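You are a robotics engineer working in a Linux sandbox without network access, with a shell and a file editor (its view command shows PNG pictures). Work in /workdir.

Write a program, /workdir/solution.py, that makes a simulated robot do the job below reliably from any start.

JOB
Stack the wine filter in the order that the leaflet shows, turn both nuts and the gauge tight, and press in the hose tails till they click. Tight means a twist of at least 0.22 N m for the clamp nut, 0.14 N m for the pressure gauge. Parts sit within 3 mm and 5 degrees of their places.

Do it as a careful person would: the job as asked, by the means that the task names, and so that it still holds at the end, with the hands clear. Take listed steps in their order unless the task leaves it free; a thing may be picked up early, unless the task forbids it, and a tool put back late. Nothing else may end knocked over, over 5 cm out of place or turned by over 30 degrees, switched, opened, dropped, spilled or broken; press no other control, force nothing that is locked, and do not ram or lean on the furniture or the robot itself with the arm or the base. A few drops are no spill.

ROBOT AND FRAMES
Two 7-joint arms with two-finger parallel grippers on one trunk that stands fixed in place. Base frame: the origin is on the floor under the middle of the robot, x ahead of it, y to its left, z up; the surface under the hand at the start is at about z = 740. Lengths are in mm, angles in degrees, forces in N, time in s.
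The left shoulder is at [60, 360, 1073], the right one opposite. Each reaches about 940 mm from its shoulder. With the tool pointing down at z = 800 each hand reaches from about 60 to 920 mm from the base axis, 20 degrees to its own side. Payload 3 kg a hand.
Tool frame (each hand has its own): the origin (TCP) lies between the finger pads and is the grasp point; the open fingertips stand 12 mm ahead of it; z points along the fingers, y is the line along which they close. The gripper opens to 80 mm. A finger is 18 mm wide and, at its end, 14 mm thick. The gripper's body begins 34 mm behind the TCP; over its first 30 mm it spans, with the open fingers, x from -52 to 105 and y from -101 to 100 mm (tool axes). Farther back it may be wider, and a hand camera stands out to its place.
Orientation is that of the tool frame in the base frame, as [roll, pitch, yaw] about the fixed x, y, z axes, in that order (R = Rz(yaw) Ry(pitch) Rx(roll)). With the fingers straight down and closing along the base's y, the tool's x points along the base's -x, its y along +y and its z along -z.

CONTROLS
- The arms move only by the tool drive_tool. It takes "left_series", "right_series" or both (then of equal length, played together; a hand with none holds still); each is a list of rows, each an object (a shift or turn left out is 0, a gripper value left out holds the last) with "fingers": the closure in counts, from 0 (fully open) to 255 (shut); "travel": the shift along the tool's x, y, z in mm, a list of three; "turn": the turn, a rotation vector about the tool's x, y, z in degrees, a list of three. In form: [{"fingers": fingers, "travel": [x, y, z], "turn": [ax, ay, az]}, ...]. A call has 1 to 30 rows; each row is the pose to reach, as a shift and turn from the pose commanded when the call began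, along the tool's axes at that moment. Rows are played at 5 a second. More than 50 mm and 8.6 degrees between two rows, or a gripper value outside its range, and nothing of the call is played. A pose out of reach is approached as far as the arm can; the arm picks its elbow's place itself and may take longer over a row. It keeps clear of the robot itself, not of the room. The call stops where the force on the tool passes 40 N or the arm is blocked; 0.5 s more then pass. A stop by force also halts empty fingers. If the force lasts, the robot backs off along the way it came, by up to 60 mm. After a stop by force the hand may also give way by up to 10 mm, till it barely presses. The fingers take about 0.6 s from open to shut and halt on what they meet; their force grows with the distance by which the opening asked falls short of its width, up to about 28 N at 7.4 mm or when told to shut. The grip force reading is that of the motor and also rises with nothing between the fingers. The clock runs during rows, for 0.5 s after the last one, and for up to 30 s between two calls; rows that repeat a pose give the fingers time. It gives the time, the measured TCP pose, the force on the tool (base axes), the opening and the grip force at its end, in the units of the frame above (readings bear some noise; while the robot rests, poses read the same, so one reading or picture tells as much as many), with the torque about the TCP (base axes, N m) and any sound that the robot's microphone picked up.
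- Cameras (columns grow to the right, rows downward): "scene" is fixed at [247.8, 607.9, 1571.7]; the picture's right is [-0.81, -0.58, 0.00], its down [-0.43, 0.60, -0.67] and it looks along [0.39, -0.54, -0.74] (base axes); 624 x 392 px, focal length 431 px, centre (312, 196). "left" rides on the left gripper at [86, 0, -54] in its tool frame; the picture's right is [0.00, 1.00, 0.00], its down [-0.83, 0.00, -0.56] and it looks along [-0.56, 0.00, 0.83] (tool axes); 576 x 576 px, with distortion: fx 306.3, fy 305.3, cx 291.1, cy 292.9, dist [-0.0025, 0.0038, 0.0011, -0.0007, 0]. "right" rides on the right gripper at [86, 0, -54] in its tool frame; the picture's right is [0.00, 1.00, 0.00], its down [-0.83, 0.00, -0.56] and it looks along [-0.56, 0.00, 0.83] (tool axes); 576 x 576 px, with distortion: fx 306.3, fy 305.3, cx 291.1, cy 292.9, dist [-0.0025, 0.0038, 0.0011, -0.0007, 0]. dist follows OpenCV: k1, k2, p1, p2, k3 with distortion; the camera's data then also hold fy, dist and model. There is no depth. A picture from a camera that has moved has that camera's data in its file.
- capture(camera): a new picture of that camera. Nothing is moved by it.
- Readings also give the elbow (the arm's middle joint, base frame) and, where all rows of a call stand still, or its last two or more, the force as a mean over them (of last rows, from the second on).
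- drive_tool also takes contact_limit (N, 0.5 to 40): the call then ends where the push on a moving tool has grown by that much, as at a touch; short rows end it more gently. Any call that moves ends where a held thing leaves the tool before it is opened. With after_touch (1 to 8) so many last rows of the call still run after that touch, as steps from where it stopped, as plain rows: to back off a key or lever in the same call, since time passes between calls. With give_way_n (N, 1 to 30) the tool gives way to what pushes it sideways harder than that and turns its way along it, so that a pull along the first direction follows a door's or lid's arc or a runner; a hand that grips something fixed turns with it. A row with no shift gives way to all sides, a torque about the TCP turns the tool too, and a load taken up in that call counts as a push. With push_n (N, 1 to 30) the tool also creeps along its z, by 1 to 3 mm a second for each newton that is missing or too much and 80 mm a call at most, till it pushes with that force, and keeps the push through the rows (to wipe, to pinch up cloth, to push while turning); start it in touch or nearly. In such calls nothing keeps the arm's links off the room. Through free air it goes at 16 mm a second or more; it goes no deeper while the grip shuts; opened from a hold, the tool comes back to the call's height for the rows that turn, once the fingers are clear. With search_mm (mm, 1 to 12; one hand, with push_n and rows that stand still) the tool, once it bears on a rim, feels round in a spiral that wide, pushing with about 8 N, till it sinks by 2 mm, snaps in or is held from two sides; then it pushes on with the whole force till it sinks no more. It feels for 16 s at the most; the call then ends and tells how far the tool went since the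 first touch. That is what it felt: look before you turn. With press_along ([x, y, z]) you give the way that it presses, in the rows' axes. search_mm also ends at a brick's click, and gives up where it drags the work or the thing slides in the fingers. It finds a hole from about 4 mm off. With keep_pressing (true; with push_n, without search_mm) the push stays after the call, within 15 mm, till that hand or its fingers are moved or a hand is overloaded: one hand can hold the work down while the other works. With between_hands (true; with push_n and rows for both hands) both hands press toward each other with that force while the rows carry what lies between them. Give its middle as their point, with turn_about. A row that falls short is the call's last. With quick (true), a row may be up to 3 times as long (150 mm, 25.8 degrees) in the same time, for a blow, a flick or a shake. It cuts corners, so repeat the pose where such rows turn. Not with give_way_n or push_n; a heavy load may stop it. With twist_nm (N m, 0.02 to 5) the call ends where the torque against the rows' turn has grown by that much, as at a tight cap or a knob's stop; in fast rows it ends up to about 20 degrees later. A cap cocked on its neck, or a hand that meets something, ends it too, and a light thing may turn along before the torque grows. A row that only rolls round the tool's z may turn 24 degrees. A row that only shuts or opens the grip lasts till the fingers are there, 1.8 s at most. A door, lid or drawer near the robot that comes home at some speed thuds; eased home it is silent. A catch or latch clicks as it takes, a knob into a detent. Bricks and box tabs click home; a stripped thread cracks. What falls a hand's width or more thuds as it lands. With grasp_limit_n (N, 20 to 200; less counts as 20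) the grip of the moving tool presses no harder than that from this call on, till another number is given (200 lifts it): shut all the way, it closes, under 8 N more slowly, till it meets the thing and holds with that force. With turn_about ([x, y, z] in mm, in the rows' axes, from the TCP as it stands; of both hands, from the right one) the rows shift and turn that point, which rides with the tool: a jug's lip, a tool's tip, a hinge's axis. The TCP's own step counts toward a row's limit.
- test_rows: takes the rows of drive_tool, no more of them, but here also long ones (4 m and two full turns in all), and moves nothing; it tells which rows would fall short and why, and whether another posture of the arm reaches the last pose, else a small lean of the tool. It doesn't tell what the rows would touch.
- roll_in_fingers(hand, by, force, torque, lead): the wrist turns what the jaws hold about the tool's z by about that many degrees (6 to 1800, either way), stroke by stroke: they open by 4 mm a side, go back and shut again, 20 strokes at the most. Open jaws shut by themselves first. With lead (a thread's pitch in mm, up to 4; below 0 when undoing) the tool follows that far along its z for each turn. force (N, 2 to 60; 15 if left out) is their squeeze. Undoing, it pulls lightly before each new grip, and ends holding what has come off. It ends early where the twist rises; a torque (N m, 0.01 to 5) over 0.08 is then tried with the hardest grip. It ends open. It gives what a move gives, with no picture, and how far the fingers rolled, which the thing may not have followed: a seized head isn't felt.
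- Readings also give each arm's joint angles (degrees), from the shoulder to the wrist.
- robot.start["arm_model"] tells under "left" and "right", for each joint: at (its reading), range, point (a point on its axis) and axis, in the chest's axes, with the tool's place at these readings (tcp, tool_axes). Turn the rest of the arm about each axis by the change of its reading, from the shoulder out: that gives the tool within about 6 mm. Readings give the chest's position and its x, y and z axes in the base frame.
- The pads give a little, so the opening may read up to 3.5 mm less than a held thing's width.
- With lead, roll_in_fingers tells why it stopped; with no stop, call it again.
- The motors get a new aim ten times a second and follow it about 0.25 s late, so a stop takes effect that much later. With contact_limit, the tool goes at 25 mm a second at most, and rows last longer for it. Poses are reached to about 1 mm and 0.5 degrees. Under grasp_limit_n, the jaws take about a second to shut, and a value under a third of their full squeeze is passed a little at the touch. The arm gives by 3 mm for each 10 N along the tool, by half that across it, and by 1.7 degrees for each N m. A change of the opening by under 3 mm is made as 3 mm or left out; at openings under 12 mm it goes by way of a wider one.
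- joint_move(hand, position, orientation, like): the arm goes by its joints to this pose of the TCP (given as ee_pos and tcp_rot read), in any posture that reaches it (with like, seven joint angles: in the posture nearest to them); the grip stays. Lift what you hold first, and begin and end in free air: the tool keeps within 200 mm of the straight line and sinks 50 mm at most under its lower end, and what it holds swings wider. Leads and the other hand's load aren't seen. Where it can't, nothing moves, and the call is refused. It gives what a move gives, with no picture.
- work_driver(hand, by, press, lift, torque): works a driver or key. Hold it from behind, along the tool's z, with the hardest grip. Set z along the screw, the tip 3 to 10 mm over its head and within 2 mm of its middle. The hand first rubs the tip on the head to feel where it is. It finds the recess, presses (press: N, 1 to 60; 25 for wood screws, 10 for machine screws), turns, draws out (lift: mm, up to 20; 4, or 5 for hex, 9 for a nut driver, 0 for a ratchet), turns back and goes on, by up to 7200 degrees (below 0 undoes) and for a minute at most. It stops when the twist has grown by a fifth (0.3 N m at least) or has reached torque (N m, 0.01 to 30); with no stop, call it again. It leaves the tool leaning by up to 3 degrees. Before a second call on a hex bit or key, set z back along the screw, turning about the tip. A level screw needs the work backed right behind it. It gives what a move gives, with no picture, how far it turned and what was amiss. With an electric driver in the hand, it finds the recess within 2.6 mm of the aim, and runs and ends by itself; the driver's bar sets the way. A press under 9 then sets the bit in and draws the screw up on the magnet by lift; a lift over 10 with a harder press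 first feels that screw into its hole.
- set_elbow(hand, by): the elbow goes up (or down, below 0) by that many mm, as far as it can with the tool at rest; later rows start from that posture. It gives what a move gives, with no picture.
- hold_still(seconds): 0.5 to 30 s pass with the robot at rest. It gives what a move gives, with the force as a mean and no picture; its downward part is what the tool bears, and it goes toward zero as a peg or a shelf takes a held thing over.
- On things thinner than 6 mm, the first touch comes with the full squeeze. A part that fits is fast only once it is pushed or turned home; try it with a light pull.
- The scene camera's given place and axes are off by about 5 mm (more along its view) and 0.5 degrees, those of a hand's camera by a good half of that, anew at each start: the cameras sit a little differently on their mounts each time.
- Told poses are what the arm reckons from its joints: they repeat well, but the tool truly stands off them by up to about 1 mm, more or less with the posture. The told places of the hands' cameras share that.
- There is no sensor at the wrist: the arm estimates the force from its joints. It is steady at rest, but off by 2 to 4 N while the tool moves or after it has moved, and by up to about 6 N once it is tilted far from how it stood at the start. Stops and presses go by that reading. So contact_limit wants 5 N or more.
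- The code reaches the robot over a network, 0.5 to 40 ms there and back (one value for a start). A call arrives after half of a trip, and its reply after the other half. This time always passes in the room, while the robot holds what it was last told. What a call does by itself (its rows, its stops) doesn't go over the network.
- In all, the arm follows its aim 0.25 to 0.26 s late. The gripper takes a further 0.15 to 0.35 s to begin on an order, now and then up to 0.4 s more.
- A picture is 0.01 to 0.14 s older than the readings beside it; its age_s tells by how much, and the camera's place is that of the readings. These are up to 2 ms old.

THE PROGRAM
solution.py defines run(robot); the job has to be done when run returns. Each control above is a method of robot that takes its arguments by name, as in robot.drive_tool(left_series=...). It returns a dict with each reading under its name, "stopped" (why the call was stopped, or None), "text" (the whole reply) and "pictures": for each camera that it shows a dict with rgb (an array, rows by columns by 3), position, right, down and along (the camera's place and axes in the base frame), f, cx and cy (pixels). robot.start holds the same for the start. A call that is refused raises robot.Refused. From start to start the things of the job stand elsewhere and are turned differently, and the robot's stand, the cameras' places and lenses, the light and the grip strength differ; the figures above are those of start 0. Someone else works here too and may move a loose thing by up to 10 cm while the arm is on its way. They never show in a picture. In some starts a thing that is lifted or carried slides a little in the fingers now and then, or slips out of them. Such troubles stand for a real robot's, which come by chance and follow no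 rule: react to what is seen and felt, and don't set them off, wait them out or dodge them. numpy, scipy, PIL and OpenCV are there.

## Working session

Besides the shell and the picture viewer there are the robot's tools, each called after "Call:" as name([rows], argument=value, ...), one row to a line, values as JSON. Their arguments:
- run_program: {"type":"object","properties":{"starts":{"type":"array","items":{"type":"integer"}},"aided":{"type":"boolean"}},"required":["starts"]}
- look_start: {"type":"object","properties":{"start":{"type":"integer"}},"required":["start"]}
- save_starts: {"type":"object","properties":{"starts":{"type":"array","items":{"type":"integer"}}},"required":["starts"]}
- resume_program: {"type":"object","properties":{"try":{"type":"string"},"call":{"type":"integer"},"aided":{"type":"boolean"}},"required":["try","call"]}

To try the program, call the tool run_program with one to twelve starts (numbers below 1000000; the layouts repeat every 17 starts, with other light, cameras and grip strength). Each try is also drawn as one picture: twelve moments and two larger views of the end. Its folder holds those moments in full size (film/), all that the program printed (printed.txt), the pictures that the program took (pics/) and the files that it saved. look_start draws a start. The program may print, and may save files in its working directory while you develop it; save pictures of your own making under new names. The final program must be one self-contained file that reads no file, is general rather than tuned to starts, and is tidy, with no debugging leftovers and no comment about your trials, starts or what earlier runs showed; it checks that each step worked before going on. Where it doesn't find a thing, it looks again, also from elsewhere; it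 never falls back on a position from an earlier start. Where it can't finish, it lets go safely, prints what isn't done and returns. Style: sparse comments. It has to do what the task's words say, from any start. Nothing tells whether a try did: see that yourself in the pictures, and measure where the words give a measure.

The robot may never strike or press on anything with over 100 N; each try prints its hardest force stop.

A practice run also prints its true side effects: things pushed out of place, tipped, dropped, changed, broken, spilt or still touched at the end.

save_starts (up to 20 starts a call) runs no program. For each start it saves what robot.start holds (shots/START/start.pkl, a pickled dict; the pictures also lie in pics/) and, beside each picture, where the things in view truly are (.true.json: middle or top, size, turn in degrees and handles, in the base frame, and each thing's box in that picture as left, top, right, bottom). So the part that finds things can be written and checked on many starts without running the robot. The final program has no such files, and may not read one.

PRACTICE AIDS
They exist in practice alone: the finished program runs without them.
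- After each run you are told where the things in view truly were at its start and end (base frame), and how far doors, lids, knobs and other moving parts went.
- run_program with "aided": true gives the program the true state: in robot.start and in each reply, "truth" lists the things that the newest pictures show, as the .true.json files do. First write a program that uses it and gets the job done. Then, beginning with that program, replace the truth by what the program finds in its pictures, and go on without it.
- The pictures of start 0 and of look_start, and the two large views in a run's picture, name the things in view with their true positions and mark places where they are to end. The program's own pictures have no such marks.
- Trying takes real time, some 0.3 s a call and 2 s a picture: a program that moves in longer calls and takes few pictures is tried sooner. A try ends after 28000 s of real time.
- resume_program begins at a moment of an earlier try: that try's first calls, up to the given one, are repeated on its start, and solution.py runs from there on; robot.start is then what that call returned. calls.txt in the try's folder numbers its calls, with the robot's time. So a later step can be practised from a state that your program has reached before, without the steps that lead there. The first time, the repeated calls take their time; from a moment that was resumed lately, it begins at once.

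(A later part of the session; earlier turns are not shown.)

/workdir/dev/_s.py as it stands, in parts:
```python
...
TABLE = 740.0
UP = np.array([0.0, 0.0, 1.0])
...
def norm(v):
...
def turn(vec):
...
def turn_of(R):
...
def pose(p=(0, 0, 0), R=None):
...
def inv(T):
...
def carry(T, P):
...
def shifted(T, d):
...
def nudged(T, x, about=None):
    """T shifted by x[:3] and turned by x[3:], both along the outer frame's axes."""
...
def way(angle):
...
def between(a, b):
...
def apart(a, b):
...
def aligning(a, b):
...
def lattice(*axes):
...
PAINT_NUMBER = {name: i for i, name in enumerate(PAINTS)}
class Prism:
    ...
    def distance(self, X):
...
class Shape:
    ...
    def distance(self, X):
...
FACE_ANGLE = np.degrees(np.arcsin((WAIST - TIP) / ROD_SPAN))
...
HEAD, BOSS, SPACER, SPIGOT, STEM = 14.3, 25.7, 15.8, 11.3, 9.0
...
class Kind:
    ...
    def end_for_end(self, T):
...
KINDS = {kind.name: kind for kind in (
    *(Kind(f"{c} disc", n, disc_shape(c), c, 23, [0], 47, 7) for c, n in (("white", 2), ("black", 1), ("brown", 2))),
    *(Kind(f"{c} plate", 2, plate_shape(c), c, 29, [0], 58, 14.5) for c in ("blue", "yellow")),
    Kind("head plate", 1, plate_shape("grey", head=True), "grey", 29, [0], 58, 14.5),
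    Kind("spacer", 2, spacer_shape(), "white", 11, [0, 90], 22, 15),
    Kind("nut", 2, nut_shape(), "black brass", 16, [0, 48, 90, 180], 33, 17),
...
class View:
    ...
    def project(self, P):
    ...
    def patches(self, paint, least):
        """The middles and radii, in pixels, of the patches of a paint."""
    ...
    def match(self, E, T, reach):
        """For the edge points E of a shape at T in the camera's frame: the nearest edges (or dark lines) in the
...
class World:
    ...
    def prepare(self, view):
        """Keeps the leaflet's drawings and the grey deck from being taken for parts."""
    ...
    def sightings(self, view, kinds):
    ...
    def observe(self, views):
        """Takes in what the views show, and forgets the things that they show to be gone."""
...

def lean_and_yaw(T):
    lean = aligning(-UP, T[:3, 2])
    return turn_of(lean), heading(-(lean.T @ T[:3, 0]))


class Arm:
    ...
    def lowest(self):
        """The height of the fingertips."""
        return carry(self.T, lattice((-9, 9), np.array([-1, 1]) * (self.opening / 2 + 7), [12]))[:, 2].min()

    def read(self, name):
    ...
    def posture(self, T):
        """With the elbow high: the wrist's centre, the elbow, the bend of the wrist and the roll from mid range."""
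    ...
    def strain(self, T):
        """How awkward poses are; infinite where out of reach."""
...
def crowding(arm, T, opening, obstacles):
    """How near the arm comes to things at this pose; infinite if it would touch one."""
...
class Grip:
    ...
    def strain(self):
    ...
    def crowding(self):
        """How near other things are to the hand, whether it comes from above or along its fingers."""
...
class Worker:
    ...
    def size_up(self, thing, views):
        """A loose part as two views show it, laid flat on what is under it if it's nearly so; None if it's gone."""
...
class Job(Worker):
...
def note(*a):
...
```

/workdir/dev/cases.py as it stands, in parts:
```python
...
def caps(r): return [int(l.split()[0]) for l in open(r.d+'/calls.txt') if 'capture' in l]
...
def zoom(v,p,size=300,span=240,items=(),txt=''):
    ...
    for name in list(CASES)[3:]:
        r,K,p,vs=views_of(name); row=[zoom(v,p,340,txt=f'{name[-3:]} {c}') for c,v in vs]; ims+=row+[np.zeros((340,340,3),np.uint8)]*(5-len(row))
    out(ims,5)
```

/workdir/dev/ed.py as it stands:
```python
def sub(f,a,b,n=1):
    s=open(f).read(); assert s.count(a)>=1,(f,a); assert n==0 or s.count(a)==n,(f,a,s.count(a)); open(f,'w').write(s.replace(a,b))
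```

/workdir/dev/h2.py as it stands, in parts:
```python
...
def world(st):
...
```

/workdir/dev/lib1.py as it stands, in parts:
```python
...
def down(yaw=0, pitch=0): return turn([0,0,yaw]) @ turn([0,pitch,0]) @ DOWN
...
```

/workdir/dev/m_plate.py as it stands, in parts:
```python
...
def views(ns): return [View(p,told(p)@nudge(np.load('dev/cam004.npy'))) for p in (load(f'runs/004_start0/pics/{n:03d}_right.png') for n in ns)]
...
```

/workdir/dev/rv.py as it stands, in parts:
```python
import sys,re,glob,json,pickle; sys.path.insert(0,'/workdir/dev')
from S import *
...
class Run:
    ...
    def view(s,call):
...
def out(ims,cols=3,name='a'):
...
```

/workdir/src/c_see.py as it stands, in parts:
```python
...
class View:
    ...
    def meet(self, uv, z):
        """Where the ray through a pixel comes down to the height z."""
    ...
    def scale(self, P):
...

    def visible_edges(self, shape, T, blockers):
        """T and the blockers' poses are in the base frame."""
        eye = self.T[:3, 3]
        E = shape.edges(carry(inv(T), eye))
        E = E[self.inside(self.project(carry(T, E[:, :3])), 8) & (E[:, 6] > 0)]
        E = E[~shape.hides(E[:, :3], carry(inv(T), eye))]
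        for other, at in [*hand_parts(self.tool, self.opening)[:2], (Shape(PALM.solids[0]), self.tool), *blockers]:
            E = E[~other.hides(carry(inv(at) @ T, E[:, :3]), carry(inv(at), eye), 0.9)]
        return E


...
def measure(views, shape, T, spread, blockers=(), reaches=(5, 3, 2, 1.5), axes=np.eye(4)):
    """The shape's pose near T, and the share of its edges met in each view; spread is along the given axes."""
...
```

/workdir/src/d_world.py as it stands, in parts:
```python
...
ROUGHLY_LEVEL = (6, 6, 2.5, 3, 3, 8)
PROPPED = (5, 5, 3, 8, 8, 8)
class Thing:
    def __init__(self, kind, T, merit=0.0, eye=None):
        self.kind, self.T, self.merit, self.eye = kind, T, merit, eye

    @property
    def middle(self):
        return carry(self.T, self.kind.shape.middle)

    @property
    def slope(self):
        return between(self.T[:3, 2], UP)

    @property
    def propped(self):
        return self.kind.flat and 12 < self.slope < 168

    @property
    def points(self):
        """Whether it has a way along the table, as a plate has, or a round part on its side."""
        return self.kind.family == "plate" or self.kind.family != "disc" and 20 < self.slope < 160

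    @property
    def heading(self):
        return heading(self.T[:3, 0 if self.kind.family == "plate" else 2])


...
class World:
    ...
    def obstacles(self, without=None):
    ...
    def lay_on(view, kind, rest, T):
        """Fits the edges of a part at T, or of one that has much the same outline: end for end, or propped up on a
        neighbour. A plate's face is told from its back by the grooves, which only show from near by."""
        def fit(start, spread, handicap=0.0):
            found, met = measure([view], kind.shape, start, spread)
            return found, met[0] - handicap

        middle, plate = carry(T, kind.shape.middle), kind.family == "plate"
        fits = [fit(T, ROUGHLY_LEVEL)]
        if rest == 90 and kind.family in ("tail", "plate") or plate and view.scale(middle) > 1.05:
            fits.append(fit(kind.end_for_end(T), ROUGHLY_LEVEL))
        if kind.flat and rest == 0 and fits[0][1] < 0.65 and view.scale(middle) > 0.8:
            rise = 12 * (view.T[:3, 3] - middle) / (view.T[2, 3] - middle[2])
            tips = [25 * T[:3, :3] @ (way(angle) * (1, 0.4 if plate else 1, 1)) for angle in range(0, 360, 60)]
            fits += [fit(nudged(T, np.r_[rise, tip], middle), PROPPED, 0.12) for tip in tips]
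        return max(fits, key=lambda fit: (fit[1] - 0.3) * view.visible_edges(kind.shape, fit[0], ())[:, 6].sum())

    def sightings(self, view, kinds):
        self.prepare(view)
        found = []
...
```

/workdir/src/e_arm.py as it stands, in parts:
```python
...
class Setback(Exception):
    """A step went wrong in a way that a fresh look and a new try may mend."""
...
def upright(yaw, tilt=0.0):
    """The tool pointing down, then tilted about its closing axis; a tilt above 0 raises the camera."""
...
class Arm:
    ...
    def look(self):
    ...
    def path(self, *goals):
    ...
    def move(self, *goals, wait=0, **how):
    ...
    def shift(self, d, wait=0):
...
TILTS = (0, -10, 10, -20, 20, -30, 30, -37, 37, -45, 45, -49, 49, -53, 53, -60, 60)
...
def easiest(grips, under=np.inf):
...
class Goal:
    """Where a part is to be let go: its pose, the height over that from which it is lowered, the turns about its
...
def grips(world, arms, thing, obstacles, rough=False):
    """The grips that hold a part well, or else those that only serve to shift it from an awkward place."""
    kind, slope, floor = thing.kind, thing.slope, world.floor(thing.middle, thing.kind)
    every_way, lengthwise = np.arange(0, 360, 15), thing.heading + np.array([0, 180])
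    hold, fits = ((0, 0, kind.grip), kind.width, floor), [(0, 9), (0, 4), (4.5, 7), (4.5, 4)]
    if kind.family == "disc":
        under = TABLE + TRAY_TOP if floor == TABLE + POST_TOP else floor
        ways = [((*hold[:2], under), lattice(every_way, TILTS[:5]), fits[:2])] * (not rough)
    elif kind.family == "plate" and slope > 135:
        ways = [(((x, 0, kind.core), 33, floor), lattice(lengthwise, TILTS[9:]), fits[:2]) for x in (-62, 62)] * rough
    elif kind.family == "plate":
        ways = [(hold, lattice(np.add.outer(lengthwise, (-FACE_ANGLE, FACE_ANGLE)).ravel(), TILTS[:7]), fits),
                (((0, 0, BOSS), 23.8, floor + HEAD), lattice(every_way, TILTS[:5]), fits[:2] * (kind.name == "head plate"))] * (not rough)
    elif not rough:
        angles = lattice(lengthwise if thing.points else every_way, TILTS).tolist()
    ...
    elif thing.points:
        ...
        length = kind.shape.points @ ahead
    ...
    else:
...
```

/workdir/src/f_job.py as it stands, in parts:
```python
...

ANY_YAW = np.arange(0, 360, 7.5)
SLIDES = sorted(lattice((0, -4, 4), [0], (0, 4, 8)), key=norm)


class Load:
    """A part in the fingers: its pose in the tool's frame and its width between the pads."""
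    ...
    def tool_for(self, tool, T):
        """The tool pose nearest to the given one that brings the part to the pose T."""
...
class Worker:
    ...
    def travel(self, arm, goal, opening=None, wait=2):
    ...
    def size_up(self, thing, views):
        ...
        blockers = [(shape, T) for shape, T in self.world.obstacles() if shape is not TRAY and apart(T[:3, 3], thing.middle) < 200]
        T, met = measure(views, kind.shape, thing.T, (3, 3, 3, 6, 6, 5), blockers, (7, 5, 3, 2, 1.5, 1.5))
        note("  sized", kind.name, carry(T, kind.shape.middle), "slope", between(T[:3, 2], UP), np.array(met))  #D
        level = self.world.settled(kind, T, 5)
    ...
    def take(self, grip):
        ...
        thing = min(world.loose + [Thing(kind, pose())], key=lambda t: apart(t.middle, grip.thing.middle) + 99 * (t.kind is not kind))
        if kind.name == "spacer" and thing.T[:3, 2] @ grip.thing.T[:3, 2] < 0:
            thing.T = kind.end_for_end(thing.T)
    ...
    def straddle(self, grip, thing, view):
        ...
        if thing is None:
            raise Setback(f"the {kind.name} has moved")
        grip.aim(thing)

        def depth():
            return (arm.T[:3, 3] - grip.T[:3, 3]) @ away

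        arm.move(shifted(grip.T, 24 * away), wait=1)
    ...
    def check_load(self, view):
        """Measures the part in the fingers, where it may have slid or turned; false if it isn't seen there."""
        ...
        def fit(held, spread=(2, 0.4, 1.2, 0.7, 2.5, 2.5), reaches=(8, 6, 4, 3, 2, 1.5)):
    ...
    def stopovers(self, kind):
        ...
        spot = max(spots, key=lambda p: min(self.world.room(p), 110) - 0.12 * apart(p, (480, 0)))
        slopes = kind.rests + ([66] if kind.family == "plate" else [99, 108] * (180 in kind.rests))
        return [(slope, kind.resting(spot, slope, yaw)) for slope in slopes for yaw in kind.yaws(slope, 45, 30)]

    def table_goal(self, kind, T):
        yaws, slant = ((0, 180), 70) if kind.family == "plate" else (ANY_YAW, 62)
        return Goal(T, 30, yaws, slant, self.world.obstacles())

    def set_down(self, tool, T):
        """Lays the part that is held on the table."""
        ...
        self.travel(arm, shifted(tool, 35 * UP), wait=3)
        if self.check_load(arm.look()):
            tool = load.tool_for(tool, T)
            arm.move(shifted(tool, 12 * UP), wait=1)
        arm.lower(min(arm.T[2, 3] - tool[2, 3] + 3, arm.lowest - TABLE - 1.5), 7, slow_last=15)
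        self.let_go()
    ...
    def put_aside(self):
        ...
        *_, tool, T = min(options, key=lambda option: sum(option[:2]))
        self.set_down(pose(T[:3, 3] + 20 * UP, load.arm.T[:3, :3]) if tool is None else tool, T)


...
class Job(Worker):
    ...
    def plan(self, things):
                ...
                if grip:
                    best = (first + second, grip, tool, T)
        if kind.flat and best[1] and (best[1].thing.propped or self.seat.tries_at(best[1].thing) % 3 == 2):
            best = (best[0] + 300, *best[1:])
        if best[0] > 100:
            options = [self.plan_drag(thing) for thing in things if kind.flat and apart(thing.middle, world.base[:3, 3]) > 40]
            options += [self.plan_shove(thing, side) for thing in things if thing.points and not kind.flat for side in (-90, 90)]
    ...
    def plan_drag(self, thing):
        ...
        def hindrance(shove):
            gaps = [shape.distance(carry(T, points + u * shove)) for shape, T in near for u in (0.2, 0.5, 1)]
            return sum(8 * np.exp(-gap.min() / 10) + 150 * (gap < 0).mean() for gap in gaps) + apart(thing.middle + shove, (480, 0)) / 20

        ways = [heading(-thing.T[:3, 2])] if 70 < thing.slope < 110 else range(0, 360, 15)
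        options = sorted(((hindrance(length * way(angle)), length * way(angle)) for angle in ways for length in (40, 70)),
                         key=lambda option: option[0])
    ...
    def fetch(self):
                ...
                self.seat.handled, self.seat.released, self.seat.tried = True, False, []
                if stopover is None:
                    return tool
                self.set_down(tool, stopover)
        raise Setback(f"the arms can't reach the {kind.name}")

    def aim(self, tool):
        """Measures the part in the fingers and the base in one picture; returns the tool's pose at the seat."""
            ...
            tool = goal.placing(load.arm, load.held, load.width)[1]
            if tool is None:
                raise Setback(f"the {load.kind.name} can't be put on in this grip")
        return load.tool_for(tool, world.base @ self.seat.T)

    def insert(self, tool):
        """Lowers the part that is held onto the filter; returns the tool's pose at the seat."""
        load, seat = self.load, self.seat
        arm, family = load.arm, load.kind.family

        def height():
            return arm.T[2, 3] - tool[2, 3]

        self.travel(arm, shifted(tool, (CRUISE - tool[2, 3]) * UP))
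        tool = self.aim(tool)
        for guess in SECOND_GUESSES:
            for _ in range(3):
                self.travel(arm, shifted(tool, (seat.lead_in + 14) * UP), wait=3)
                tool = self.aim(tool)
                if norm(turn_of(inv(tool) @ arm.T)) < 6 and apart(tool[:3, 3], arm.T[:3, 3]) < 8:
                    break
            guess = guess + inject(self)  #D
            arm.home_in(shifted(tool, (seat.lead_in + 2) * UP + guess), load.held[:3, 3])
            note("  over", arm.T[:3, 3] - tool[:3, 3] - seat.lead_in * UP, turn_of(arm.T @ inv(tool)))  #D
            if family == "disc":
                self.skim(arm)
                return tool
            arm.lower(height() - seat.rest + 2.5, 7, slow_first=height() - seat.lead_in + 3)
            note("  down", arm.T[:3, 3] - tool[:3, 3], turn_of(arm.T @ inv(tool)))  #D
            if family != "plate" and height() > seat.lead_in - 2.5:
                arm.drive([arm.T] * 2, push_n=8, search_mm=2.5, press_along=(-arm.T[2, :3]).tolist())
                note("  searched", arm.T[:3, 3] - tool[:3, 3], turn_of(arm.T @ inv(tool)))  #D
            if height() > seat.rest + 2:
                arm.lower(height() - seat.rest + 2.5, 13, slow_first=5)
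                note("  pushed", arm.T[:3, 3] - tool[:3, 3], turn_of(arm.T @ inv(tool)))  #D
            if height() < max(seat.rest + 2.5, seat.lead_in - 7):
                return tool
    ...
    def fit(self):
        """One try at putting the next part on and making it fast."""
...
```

View /workdir/view/a.png

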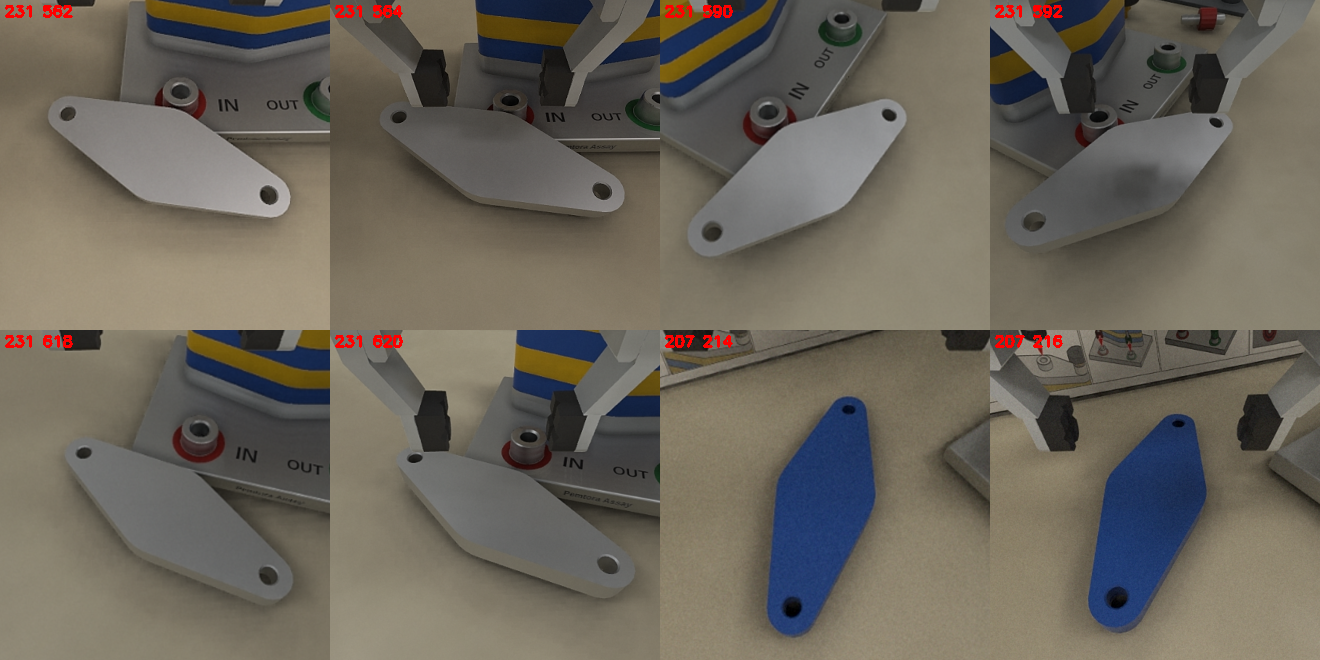

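```bash
cd /workdir && cat > /tmp/e1.py <<'E'
import sys; sys.path.insert(0,'/workdir/dev')
from ed import sub
D,E,F,C='/workdir/src/d_world.py','/workdir/src/e_arm.py','/workdir/src/f_job.py','/workdir/src/c_see.py'
sub(D,'''    @property
    def propped(self):
        return self.kind.flat and 12 < self.slope < 168
''','''    @property
    def overturned(self):
        return self.kind.family == "plate" and self.slope > 135

    @property
    def propped(self):
        return self.kind.family == "plate" and 12 < self.slope <= 135
''')
sub(D,'''        middle, plate = carry(T, kind.shape.middle), kind.family == "plate"
        fits = [fit(T, ROUGHLY_LEVEL)]
        if rest == 90 and kind.family in ("tail", "plate") or plate and view.scale(middle) > 1.05:
            fits.append(fit(kind.end_for_end(T), ROUGHLY_LEVEL))
        if kind.flat and rest == 0 and fits[0][1] < 0.65 and view.scale(middle) > 0.8:
            rise = 12 * (view.T[:3, 3] - middle) / (view.T[2, 3] - middle[2])
            tips = [25 * T[:3, :3] @ (way(angle) * (1, 0.4 if plate else 1, 1)) for angle in range(0, 360, 60)]
            fits += [fit(nudged(T, np.r_[rise, tip], middle), PROPPED, 0.12) for tip in tips]
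        return max(fits, key=lambda fit: (fit[1] - 0.3) * view.visible_edges(kind.shape, fit[0], ())[:, 6].sum())
''','''        middle, plate = carry(T, kind.shape.middle), kind.family == "plate"
        rise = (view.T[:3, 3] - middle) / (view.T[2, 3] - middle[2])
        fits = [fit(T, ROUGHLY_LEVEL)]
        if rest == 90 and kind.family in ("tail", "plate"):
            fits.append(fit(kind.end_for_end(T), ROUGHLY_LEVEL))
        elif plate and view.scale(middle) > 1.05:
            fits.append(fit(shifted(kind.end_for_end(T), (kind.shape.hi[2] - 2 * kind.core) * rise), ROUGHLY_LEVEL))
        if kind.flat and rest == 0 and fits[0][1] < 0.65 and view.scale(middle) > 0.8:
            tips = [25 * T[:3, :3] @ (way(angle) * (1, 0.4 if plate else 1, 1)) for angle in range(0, 360, 60)]
            fits += [fit(nudged(T, np.r_[12 * rise, tip], middle), PROPPED, 0.12) for tip in tips]
        return max(fits, key=lambda fit: view.support(kind.shape, *fit))
''')
sub(C,'''    def visible_edges(self, shape, T, blockers):''','''    def support(self, shape, T, met):
        """How much speaks for a shape at T of whose edges this share is met; 0 for as many as chance would meet."""
        return (met - 0.3) * self.visible_edges(shape, T, ())[:, 6].sum()

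    def visible_edges(self, shape, T, blockers):''')
sub(E,'''    elif kind.family == "plate" and slope > 135:
        ways = [(((x, 0, kind.core), 33, floor), lattice(lengthwise, TILTS[9:]), fits[:2]) for x in (-62, 62)] * rough
    elif kind.family == "plate":
        ways = [(hold, lattice(np.add.outer(lengthwise, (-FACE_ANGLE, FACE_ANGLE)).ravel(), TILTS[:7]), fits),
                (((0, 0, BOSS), 23.8, floor + HEAD), lattice(every_way, TILTS[:5]), fits[:2] * (kind.name == "head plate"))] * (not rough)
''','''    elif thing.overturned:
        ways = [(((0, 0, 2 * kind.core - kind.grip), *hold[1:]), lattice(by_the_flats, [0]), fits[:2])] * rough
    elif kind.family == "plate":
        ways = [(hold, lattice(by_the_flats, TILTS[:7]), fits),
                (((0, 0, BOSS), 23.8, floor + HEAD), lattice(every_way, TILTS[:5]), fits[:2] * (kind.name == "head plate"))] * (not rough)
''')
sub(E,'''    hold, fits = ((0, 0, kind.grip), kind.width, floor), [(0, 9)''','''    by_the_flats = np.add.outer(lengthwise, (-FACE_ANGLE, FACE_ANGLE)).ravel()
    hold, fits = ((0, 0, kind.grip), kind.width, floor), [(0, 9)''')
sub(F,'''        T, met = measure(views, kind.shape, thing.T, (3, 3, 3, 6, 6, 5), blockers, (7, 5, 3, 2, 1.5, 1.5))
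''','''        fits = [measure(views, kind.shape, T, (3, 3, 3, 6, 6, 5), blockers, (7, 5, 3, 2, 1.5, 1.5))
                for T in [thing.T] + [kind.end_for_end(thing.T)] * (kind.family == "plate")]
        note("  faces", *[(between(T[:3, 2], UP), met[-1], views[-1].support(kind.shape, T, met[-1])) for T, met in fits])  #D
        T, met = max(fits, key=lambda fit: views[-1].support(kind.shape, fit[0], fit[1][-1])
                     - 999 * (carry(fit[0], kind.shape.points)[:, 2].min() < TABLE - 6))
''')
sub(F,'''        if kind.name == "spacer" and thing.T''','''        if kind.family in ("spacer", "plate") and thing.T''')
sub(F,'''            raise Setback(f"the {kind.name} has moved")
        grip.aim(thing)
''','''            raise Setback(f"the {kind.name} has moved")
        if thing.overturned != grip.thing.overturned:
            self.world.loose.append(thing)
            raise Setback(f"the {kind.name} lies the other way up")
        grip.aim(thing)
''')
sub(F,'''        slopes = kind.rests + ([66] if kind.family == "plate" else [99, 108] * (180 in kind.rests))
''','''        slopes = kind.rests + [99, 108] * (180 in kind.rests)
''')
sub(F,'''        yaws, slant = ((0, 180), 70) if kind.family == "plate" else (ANY_YAW, 62)
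        return Goal(T, 30, yaws, slant, self.world.obstacles())
''','''        return Goal(T, 30, (0, 180) if kind.family == "plate" else ANY_YAW, 62, self.world.obstacles())
''')
sub(F,'''        if self.check_load(arm.look()):
            tool = load.tool_for(tool, T)
            arm.move(shifted(tool, 12 * UP), wait=1)
''','''        if self.check_load(arm.look()) and norm(turn_of(inv(tool) @ load.tool_for(tool, T))) < 15:
            tool = load.tool_for(tool, T)
            arm.move(shifted(tool, max(12, TABLE + 35 - tool[2, 3] - 15) * UP), wait=1)
''')
sub(F,'''        self.set_down(pose(T[:3, 3] + 20 * UP, load.arm.T[:3, :3]) if tool is None else tool, T)
''','''        if tool is None:
            tool = pose(T[:3, 3], load.arm.T[:3, :3])
            tool[2, 3] += T[2, 3] - carry(tool @ load.held, load.kind.shape.points)[:, 2].min()
        self.set_down(tool, T)

    def hand_over(self, taker, tool, width):
        """Passes the part that is held to the other hand, which comes in along its fingers."""
        load, giver = self.load, self.load.arm
        taker.way_out = shifted(tool, -60 * tool[:3, 2])
        taker.move(taker.way_out, tool, opening=width + 20, wait=2)
        taker.grip(0)
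        if abs(taker.opening - width + 1) > 3.5:
            taker.grip(width + 20)
            raise Setback(f"the {taker.side} hand missed the {load.kind.name}")
        taker.way_out, self.load = None, Load(taker, load.kind, inv(taker.T) @ giver.T @ load.held, width)
        giver.grip(load.width + 20)
        giver.shift(-60 * giver.T[:3, 2])

    def turn_over(self):
        """Holds a plate on end for the other hand, which takes its tip and swings it round; then lays it down."""
        load, arm, helper, kind = self.load, self.load.arm, self.arms[self.load.arm is self.left], self.load.kind
        self.travel(arm, pose(HANDOVER, upright(-90 * arm.sign, -90)), wait=3)
        if not self.check_load(arm.look()):
            raise Setback(f"the {kind.name} isn't in the fingers as it should be")
        length = (arm.T @ load.held)[:3, 0]
        waist = pose(HANDOVER, aligning(length * np.sign(length[2]), UP) @ arm.T[:3, :3])
        arm.move(waist, wait=2)
        T = arm.T @ load.held
        tips = [pose(carry(T, kind.core * UP) + 55 * UP, upright(heading(T[:3, 2]) + side)) for side in (-90, 90)]
        helper.shift((tips[0][2, 3] + 60 - helper.T[2, 3]) * UP)
        self.hand_over(helper, tips[0], 2 * kind.core)
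        helper.move(tips[1], wait=2)
        self.hand_over(arm, waist, kind.width)
        self.put_aside()
''')
sub(F,'''ANY_YAW = np.arange(0, 360, 7.5)
''','''ANY_YAW = np.arange(0, 360, 7.5)
HANDOVER = np.array([460.0, 0.0, 1030.0])
''')
sub(F,'''                    best = (first + second, grip, tool, T)
''','''                    best = (first + second, grip, tool, T)
            first, grip = easiest([grip for grip in choices if grip.thing.overturned], best[0] - 50)
            if grip:
                best = (first + 50, grip, grip.T, None)
''')
sub(F,'''                if stopover is None:
                    return tool
                self.set_down(tool, stopover)
''','''                if grip.thing.overturned:
                    self.turn_over()
                elif stopover is None:
                    return tool
                else:
                    self.set_down(tool, stopover)
''')
sub(F,'''            gaps = [shape.distance(carry(T, points + u * shove)) for shape, T in near for u in (0.2, 0.5, 1)]
            return sum(8 * np.exp(-gap.min() / 10) + 150 * (gap < 0).mean() for gap in gaps) + apart(thing.middle + shove, (480, 0)) / 20
''','''            gaps = [shape.distance(carry(T, points + u * shove)) for shape, T in near for u in (0.2, 0.5, 1)]
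            cramped = sum(20 * np.exp((45 - shape.distance(carry(T, [thing.middle + shove]))[0]) / 12) for shape, T in near)
            return (sum(8 * np.exp(-gap.min() / 10) + 150 * (gap < 0).mean() for gap in gaps) + min(cramped, 100)
                    + apart(thing.middle + shove, (480, 0)) / 20)
''')
sub(F,'for length in (40, 70))','for length in (50, 90))')
E
python /tmp/e1.py && ./build.sh && grep -n "def set_down" -A14 src/f_job.py; dev/lr.sh 033_start231 0 640 260 | grep -i "40 N\|passed" | head -5; grep -n "SETBACK" runs/033_start231/log.txt | cut -c1-200 | head -20
```

```text
2104 solution.py
318:    def set_down(self, tool, T):
319-        """Lays the part that is held on the table."""
320-        load, arm = self.load, self.load.arm
321-        self.travel(arm, shifted(tool, 35 * UP), wait=3)
322-        if self.check_load(arm.look()) and norm(turn_of(inv(tool) @ load.tool_for(tool, T))) < 15:
323-            tool = load.tool_for(tool, T)
324-            arm.move(shifted(tool, max(12, TABLE + 35 - tool[2, 3] - 15) * UP), wait=1)
325-        arm.lower(min(arm.T[2, 3] - tool[2, 3] + 3, arm.lowest - TABLE - 1.5), 7, slow_last=15)
326-        self.let_go()
327-        self.world.loose.append(Thing(load.kind, self.world.settled(load.kind, T), 0.5))
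328-        arm.shift(50 * UP)
329-
330-    def put_aside(self):
331-        load = self.load
332-        options = [(abs(slope - load.kind.rests[0]) / 2, *self.table_goal(load.kind, T).placing(load.arm, load.held, load.width), T)
72:[66|123] SETBACK test drop of the white disc
157:[121|202] SETBACK test drop of the blue plate
293:[205|338] SETBACK the left arm was stopped: stopped in row 24 (left hand): the held thing left the tool; the commanded pose is now the measured one
370:[254|427] SETBACK test drop of the black disc
414:[279|468] SETBACK the black disc can't be put on in this grip
419:[283|475] SETBACK the right arm was stopped: stopped in row 5 (right hand): the force on the tool passed its limit at 40 N (the readings are from after the stop); the commanded pose is now the mea
586:[409|666] SETBACK the yellow plate doesn't lie as expected
610:[427|694] SETBACK the fingers missed the yellow plate
643:[446|739] SETBACK the yellow plate doesn't lie as expected
679:[476|790] SETBACK the yellow plate doesn't lie as expected
770:[545|887] SETBACK test drop of the head plate
804:[568|929] SETBACK the fingers missed the head plate
843:[596|988] SETBACK the fingers missed the head plate
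883:[624|1028] SETBACK the fingers missed the head plate
```

```bash
cd /workdir && cat > /tmp/e2.py <<'E'
import sys; sys.path.insert(0,'/workdir/dev')
from ed import sub
D,E,F,C='/workdir/src/d_world.py','/workdir/src/e_arm.py','/workdir/src/f_job.py','/workdir/src/c_see.py'
sub(F,'''        if self.check_load(arm.look()) and norm(turn_of(inv(tool) @ load.tool_for(tool, T))) < 15:
            tool = load.tool_for(tool, T)
            arm.move(shifted(tool, max(12, TABLE + 35 - tool[2, 3] - 15) * UP), wait=1)
''','''        if self.check_load(arm.look()):
            over = shifted(load.tool_for(tool, T), 12 * UP)
            if tip_height(over, load.width) > TABLE + 6 and crowding(arm, over, load.width, self.world.obstacles()) < np.inf:
                tool = shifted(over, -12 * UP)
                arm.move(over, wait=1)
''')
sub(E,'''        """The height of the fingertips."""
        return carry(self.T, lattice((-9, 9), np.array([-1, 1]) * (self.opening / 2 + 7), [12]))[:, 2].min()
''','''        return tip_height(self.T, self.opening)
''')
sub(E,'''def lean_and_yaw(T):''','''def tip_height(T, opening):
    return carry(T, lattice((-9, 9), (-opening / 2 - 7, opening / 2 + 7), [12]))[:, 2].min()


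def lean_and_yaw(T):''')
E
python /tmp/e2.py && ./build.sh && cat > dev/t14.py <<'E'
from cases import *
import _s,time
_s._log=None
class R: start={}
j=Job(R)
for A,B in (j.arms,j.arms[::-1]):
    for roll in (-15,0,15):
        T=pose(HANDOVER,upright(-90*A.sign,-90)@turn([0,0,roll])); w,e,bend,r=A.posture(T); print(A.side,roll,round(float(A.strain(T)),1),round(bend),round(r),round(norm(w-A.shoulder)))
    for z in (55,115): print('  B',[(y,round(float(B.strain(pose(HANDOVER+z*UP,upright(y)))),1),round(B.posture(pose(HANDOVER+z*UP,upright(y)))[3])) for y in (0,90,180,-90)])
E
cd dev && python t14.py
cat > t15.py <<'E'
from cases import *
import _s,io
_s.show=lambda *a,**k:None
class R: start={}
names=sys.argv[1:]
for name in names:
    r=Run(name); cc=caps(r)
    for l in r.log:
        m=re.match(r'\[(\d+)\|\d+\]   sized (\w+ plate) \[([-\d. ]+)\] slope ([\d.]+) \[([-\d. ]+)\]',l)
        if not m: continue
        c=int(m.group(1)); K=KINDS[m.group(2)]; p=np.array(m.group(3).split(),float); k=cc.index(c)
        vs=[r.view(cc[k-1]),r.view(c)]; w=r.world(c); j=Job(R); j.world=w
        w.loose=[t for t in w.loose if t.kind is not K]; w.observe(vs[:1]); th=[t for t in w.loose if t.kind is K and apart(t.middle,p)<20]
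        if not th: print(name,c,'not seen'); continue
        w.loose.remove(th[0]); buf=io.StringIO(); _s._log=buf
        res=j.size_up(th[0],vs)
        print(name[-3:],c,K.name,'seen',round(th[0].slope),round(th[0].middle[2]),'|',buf.getvalue().split('faces')[1].split('\n')[0],'->',res and (round(res.slope),round(res.middle[2])))
E
timeout 500 python t15.py 033_start231 033_start236 031_start207 032_start219 > /tmp/o1.txt 2>&1 & timeout 500 python t15.py 033_start235 033_start232 031_start204 031_start205 031_start206 032_start220 > /tmp/o2.txt 2>&1; wait; cat /tmp/o1.txt /tmp/o2.txt | cut -c1-150
```

```text
2109 solution.py
left -15 1.0 77 -88 387
left 0 1.2 77 -103 387
left 15 1.4 77 -118 387
  B [(0, 1.0, -87), (90, 0.0, 3), (180, 1.0, 93), (-90, inf, -177)]
  B [(0, 1.0, -87), (90, 0.0, 3), (180, 1.0, 93), (-90, inf, -177)]
right -15 1.4 77 118 387
right 0 1.2 77 103 387
right 15 1.0 77 88 387
  B [(0, 1.0, 87), (90, inf, 177), (180, 1.0, -93), (-90, 0.0, -3)]
  B [(0, 1.0, 87), (90, inf, 177), (180, 1.0, -93), (-90, 0.0, -3)]
231 114 blue plate seen 0 747 |  (0.40 0.86 130.44) (179.59 0.84 53.89) -> (0, 747)
231 140 blue plate seen 0 747 |  (0.32 0.80 115.59) (179.33 0.77 46.02) -> (0, 747)
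231 200 yellow plate seen 0 747 |  (0.94 0.91 132.29) (178.42 0.89 45.88) -> (0, 747)
231 224 yellow plate seen 0 747 |  (0.29 0.86 129.72) (179.65 0.84 53.65) -> (0, 747)
231 337 blue plate seen 0 747 |  (0.45 0.86 129.37) (179.17 0.85 54.45) -> (0, 747)
231 391 yellow plate seen 0 747 |  (0.25 0.93 136.52) (179.08 0.92 48.48) -> (0, 747)
231 423 yellow plate seen 180 748 |  (179.26 0.92 48.40) (0.55 0.46 35.30) -> (179, 748)
231 459 yellow plate seen 180 747 |  (178.13 0.87 44.56) (2.09 0.44 30.40) -> (178, 748)
231 489 yellow plate seen 0 747 |  (0.42 0.83 122.22) (179.90 0.80 49.72) -> (0, 747)
231 538 head plate seen 0 753 |  (0.54 0.65 64.31) (179.12 0.68 37.60) -> (0, 753)
033_start231 564 not seen
033_start231 592 not seen
231 620 head plate seen 180 753 |  (179.47 0.67 35.88) (0.49 0.41 18.31) -> (179, 753)
236 86 blue plate seen 0 747 |  (0.47 0.83 121.21) (178.92 0.84 52.81) -> (0, 748)
236 111 blue plate seen 0 747 |  (0.58 0.85 126.06) (179.02 0.85 54.36) -> (0, 747)
236 197 yellow plate seen 0 747 |  (0.16 0.85 127.22) (179.46 0.84 53.43) -> (0, 747)
236 245 blue plate seen 11 756 |  (11.13 0.82 121.25) (169.37 0.73 43.24) -> (11, 756)
236 273 blue plate seen 0 762 |  (0.30 0.87 131.65) (179.55 0.86 54.99) -> (0, 763)
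236 326 yellow plate seen 0 747 |  (2.91 0.85 119.82) (177.60 0.90 46.45) -> (0, 747)
033_start236 354 not seen
207 89 blue plate seen 0 747 |  (0.27 0.86 129.66) (179.68 0.83 52.32) -> (0, 748)
207 142 yellow plate seen 0 747 |  (0.21 0.87 131.79) (179.88 0.84 53.79) -> (0, 747)
207 191 blue plate seen 0 747 |  (0.30 0.87 132.24) (179.37 0.85 54.48) -> (0, 747)
207 216 blue plate seen 179 747 |  (179.55 0.86 56.06) (0.10 0.47 39.28) -> (180, 748)
219 88 blue plate seen 0 747 |  (0.32 0.83 122.84) (179.13 0.80 49.64) -> (0, 748)
219 156 blue plate seen 0 747 |  (0.34 0.84 125.26) (178.96 0.79 48.10) -> (0, 748)
032_start219 218 not seen
219 235 blue plate seen 0 747 |  (0.09 0.81 117.83) (179.46 0.82 51.30) -> (0, 748)
219 289 yellow plate seen 0 747 |  (0.41 0.83 121.56) (179.03 0.81 50.42) -> (0, 747)
219 316 yellow plate seen 176 746 |  (179.31 0.83 52.53) (0.64 0.45 35.44) -> (179, 747)
235 88 blue plate seen 0 747 |  (0.53 0.86 130.03) (179.27 0.84 52.94) -> (0, 747)
033_start235 146 not seen
235 304 blue plate seen 0 747 |  (0.80 0.89 129.57) (179.17 0.89 45.92) -> (0, 747)
235 332 blue plate seen 0 747 |  (0.41 0.86 130.18) (179.32 0.83 51.99) -> (0, 748)
235 403 yellow plate seen 0 747 |  (0.43 0.85 126.31) (179.85 0.82 51.75) -> (0, 748)
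235 447 yellow plate seen 0 747 |  (0.44 0.84 124.87) (179.25 0.82 51.60) -> (0, 748)
235 516 head plate seen 0 753 |  (0.52 0.65 65.77) (178.70 0.56 28.65) -> (0, 753)
235 541 head plate seen 0 753 |  (0.45 0.67 69.50) (179.63 0.52 24.76) -> (0, 753)
232 84 blue plate seen 0 747 |  (0.61 0.84 124.91) (179.52 0.80 49.49) -> (0, 747)
232 192 yellow plate seen 0 747 |  (0.42 0.89 135.90) (179.35 0.89 57.93) -> (0, 747)
232 217 yellow plate seen 0 747 |  (0.50 0.87 131.95) (179.14 0.85 54.29) -> (0, 747)
232 274 blue plate seen 0 747 |  (0.82 0.90 131.73) (179.11 0.89 46.14) -> (0, 747)
232 292 blue plate seen 0 747 |  (0.49 0.89 129.17) (178.99 0.86 43.61) -> (0, 747)
232 314 blue plate seen 0 747 |  (0.58 0.91 133.78) (179.20 0.91 47.49) -> (0, 747)
232 332 blue plate seen 0 747 |  (0.10 0.92 134.77) (179.57 0.92 47.73) -> (0, 747)
232 375 blue plate seen 0 747 |  (1.05 0.87 124.66) (179.77 0.81 39.43) -> (0, 747)
232 403 blue plate seen 0 747 |  (0.17 0.92 134.18) (179.65 0.91 47.59) -> (0, 747)
232 534 blue plate seen 0 747 |  (0.19 0.90 130.78) (179.26 0.89 45.89) -> (0, 747)
232 566 blue plate seen 0 747 |  (0.37 0.84 125.56) (179.39 0.78 47.62) -> (0, 747)
204 81 blue plate seen 0 747 |  (0.48 0.85 126.39) (179.30 0.79 48.61) -> (0, 748)
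204 132 yellow plate seen 0 747 |  (0.38 0.88 133.59) (179.55 0.85 54.37) -> (0, 747)
204 190 blue plate seen 0 747 |  (0.16 0.89 135.44) (179.72 0.84 53.61) -> (0, 747)
204 245 yellow plate seen 0 747 |  (0.23 0.85 127.91) (179.67 0.82 52.23) -> (0, 748)
204 299 head plate seen 0 753 |  (0.47 0.48 31.66) (179.20 0.36 6.61) -> (0, 753)
205 86 blue plate seen 0 747 |  (0.28 0.88 134.98) (179.49 0.88 57.54) -> (0, 747)
205 133 yellow plate seen 0 747 |  (0.36 0.88 134.80) (179.33 0.88 57.53) -> (0, 748)
205 182 blue plate seen 0 747 |  (0.52 0.89 135.65) (179.57 0.88 57.56) -> (0, 747)
205 236 yellow plate seen 0 747 |  (0.28 0.86 129.64) (179.66 0.85 55.23) -> (0, 747)
205 289 head plate seen 0 753 |  (2.14 0.01 -52.92) (174.85 0.02 -28.30) -> None
205 307 head plate seen 0 753 |  (0.33 0.73 78.82) (179.00 0.75 44.65) -> (0, 753)
206 87 blue plate seen 0 747 |  (0.21 0.86 128.28) (179.46 0.81 49.84) -> (0, 747)
206 142 yellow plate seen 0 747 |  (0.52 0.87 131.89) (179.75 0.83 52.40) -> (0, 747)
206 198 blue plate seen 0 747 |  (0.43 0.88 133.31) (179.77 0.85 53.79) -> (0, 747)
031_start206 248 not seen
206 302 head plate seen 0 753 |  (0.46 0.82 94.16) (179.56 0.83 52.69) -> (0, 753)
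220 91 blue plate seen 0 747 |  (0.51 0.85 125.54) (179.69 0.82 50.45) -> (0, 747)
220 117 blue plate seen 0 747 |  (0.46 0.83 121.44) (179.04 0.78 46.73) -> (0, 747)
220 171 yellow plate seen 0 747 |  (0.42 0.86 129.51) (179.59 0.87 55.21) -> (0, 748)
220 227 blue plate seen 0 747 |  (0.98 0.77 107.88) (178.09 0.70 39.41) -> (0, 747)
220 279 yellow plate seen 0 747 |  (0.52 0.83 120.95) (179.50 0.78 46.51) -> (0, 747)
220 305 yellow plate seen 6 756 |  (6.85 0.82 121.55) (173.13 0.82 52.33) -> (7, 757)
220 353 head plate seen 0 753 |  (0.71 0.73 77.27) (179.18 0.69 39.68) -> (0, 753)
220 378 head plate seen 0 753 |  (0.90 0.71 70.77) (179.33 0.70 38.23) -> (0, 753)
```

```bash
cd /workdir/dev && cat > t16.py <<'E'
from cases import *
import _s,io
_s.show=lambda *a,**k:None
class R: start={}
for name,c in (('033_start231',564),('033_start231',592),('033_start236',354),('032_start219',218),('033_start235',146),('031_start206',248)):
    r=Run(name); cc=caps(r)
    for l in r.log:
        m=re.match(r'\[(\d+)\|\d+\]   sized (\w+ plate) \[([-\d. ]+)\] slope ([\d.]+) \[([-\d. ]+)\]',l)
        if m and int(m.group(1))==c: break
    K=KINDS[m.group(2)]; p=np.array(m.group(3).split(),float); k=cc.index(c); print(l)
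    vs=[r.view(cc[k-1]),r.view(c)]; w=r.world(c); j=Job(R); j.world=w
    w.loose=[t for t in w.loose if t.kind is not K]
    for kk in range(k-5,k+1):
        v=r.view(cc[kk]); th=[t for t in w.sightings(v,[K]) if apart(t.middle,p)<40]
        print('   ',cc[kk],round(v.scale(p),2),[(t.middle.round().tolist(),round(t.slope),round(float(t.merit),2)) for t in th],end=' ')
        if th:
            buf=io.StringIO(); _s._log=buf; res=j.size_up(max(th,key=lambda t:t.merit),vs); print(buf.getvalue().split('faces')[1].split('\n')[0],'->',res and (round(res.slope),round(res.middle[2])),end='')
        print()
E
python t16.py | cut -c1-220
```

```text
[564|923]   sized head plate [505.59  63.44 766.  ] slope 11.95 [0.52 0.53]
    548 1.03 [([506.0, 64.0, 763.0], 2, 0.61)]  (11.98 0.53 42.59) (167.99 0.79 51.73) -> (168, 755)
    551 0.99 [([506.0, 64.0, 762.0], 6, 0.61)]  (11.95 0.53 42.04) (167.99 0.79 51.92) -> (168, 755)
    554 1.57 [([505.0, 63.0, 766.0], 11, 0.54)]  (11.99 0.53 41.57) (167.88 0.79 51.71) -> (168, 755)
    557 2.06 [] 
    562 1.58 [] 
    564 2.3 [] 
[592|983]   sized head plate [505.41  68.97 766.14] slope 12.34 [0.56 0.44]
    574 1.92 [([510.0, 79.0, 753.0], 0, 0.4), ([512.0, 81.0, 752.0], 177, 0.43)]  (177.43 0.13 -17.26) (3.39 0.09 -37.62) -> None
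    577 1.28 [([508.0, 71.0, 754.0], 169, 0.82)]  (167.67 0.70 40.26) (12.45 0.44 24.89) -> (168, 755)
    582 1.02 [([507.0, 71.0, 762.0], 3, 0.6)]  (12.40 0.44 24.76) (167.76 0.70 40.36) -> (168, 755)
    585 1.01 [([507.0, 70.0, 763.0], 5, 0.61)]  (12.35 0.44 24.58) (167.80 0.70 40.02) -> (168, 755)
    590 1.54 [([506.0, 69.0, 765.0], 16, 0.51)]  (12.60 0.44 24.92) (167.47 0.70 39.85) -> (167, 755)
    592 2.23 [] 
[354|587]   sized yellow plate [390.69  37.86 747.36] slope 0.30 [0.46 0.45]
    335 0.96 [([391.0, 38.0, 747.0], 0, 0.61)]  (0.32 0.45 34.02) (179.68 0.85 53.97) -> (180, 747)
    338 0.95 [([391.0, 38.0, 747.0], 0, 0.59)]  (0.30 0.45 34.46) (179.67 0.85 54.19) -> (180, 747)
    341 4.73 [] 
    344 1.18 [] 
    352 1.56 [] 
    354 2.25 [] 
[218|354]   sized blue plate [573.92 390.76 747.63] slope 0.63 [0.91 0.88]
    199 3.25 [] 
    205 1.56 [([574.0, 391.0, 747.0], 0, 0.85)]  (0.71 0.88 121.65) (178.87 0.90 43.91) -> (0, 748)
    209 1.7 [] 
    212 0.98 [([574.0, 391.0, 747.0], 0, 0.76)]  (0.69 0.88 120.97) (178.81 0.90 43.86) -> (0, 748)
    216 1.36 [([574.0, 391.0, 747.0], 0, 0.88)]  (0.69 0.87 120.69) (178.88 0.90 43.76) -> (0, 748)
    218 2.02 [([574.0, 391.0, 747.0], 0, 0.85)]  (0.67 0.88 122.03) (178.80 0.89 42.97) -> (0, 748)
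[146|234]   sized yellow plate [433.18 191.87 747.36] slope 0.34 [0.92 0.84]
    122 1.53 [] 
    124 3.71 [] 
    133 1.84 [] 
    138 0.62 [] 
    144 1.55 [([437.0, 185.0, 746.0], 176, 0.42)]  (175.32 0.22 -7.33) (3.37 0.21 -20.83) -> None
    146 2.22 [] 
[248|368]   sized yellow plate [783.08 137.   747.53] slope 0.11 [0.92 0.84]
    221 1.9 [] 
    228 0.96 [([783.0, 137.0, 747.0], 0, 0.96)]  (0.11 0.84 124.88) (179.85 0.84 53.91) -> (0, 747)
    230 1.34 [] 
    239 1.07 [([783.0, 137.0, 747.0], 0, 0.96)]  (0.10 0.84 124.95) (179.83 0.83 53.53) -> (0, 747)
    246 1.66 [] 
    248 2.35 [] 
```

```bash
cd /workdir/dev && cat > t17.py <<'E'
from cases import *
ims=[]
for name,c,p in (('031_start206',246,(783,137,747)),('033_start235',144,(433,192,747)),('033_start236',352,(391,38,747))):
    r=Run(name); v=r.view(c); w=r.world(c); w.prepare(v); p=np.array(p,float)
    ims.append(zoom(v,p,400,260,txt=f'{name[-3:]} {c}'))
    m=(v.colours[PAINT_NUMBER['yellow']]*v.open*255).astype(np.uint8); keep=v.rgb; v.rgb=np.dstack([m,m,m//2+v.open*60]).astype(np.uint8); ims.append(zoom(v,p,400,260)); v.rgb=keep
    print([(uv,round(rad/v.scale(v.meet(uv,750))/29,2)) for uv,rad in v.patches('yellow',2.5)][:5], v.project(p))
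out(ims[0::2]+ims[1::2],3)
E
python t17.py
```

```text
[(array([273., 193.]), np.float64(0.81)), (array([ 23., 289.]), np.float64(0.26)), (array([ 56., 300.]), np.float64(0.26)), (array([ 72., 305.]), np.float64(0.26)), (array([ 98., 314.]), np.float64(0.26))] [282.56 220.18]
[(array([284., 246.]), np.float64(0.88)), (array([298., 316.]), np.float64(0.24)), (array([312., 331.]), np.float64(0.12))] [289.11 249.84]
[(array([307., 215.]), np.float64(0.77)), (array([271., 330.]), np.float64(0.13)), (array([268., 242.]), np.float64(0.1))] [295.71 246.46]
```

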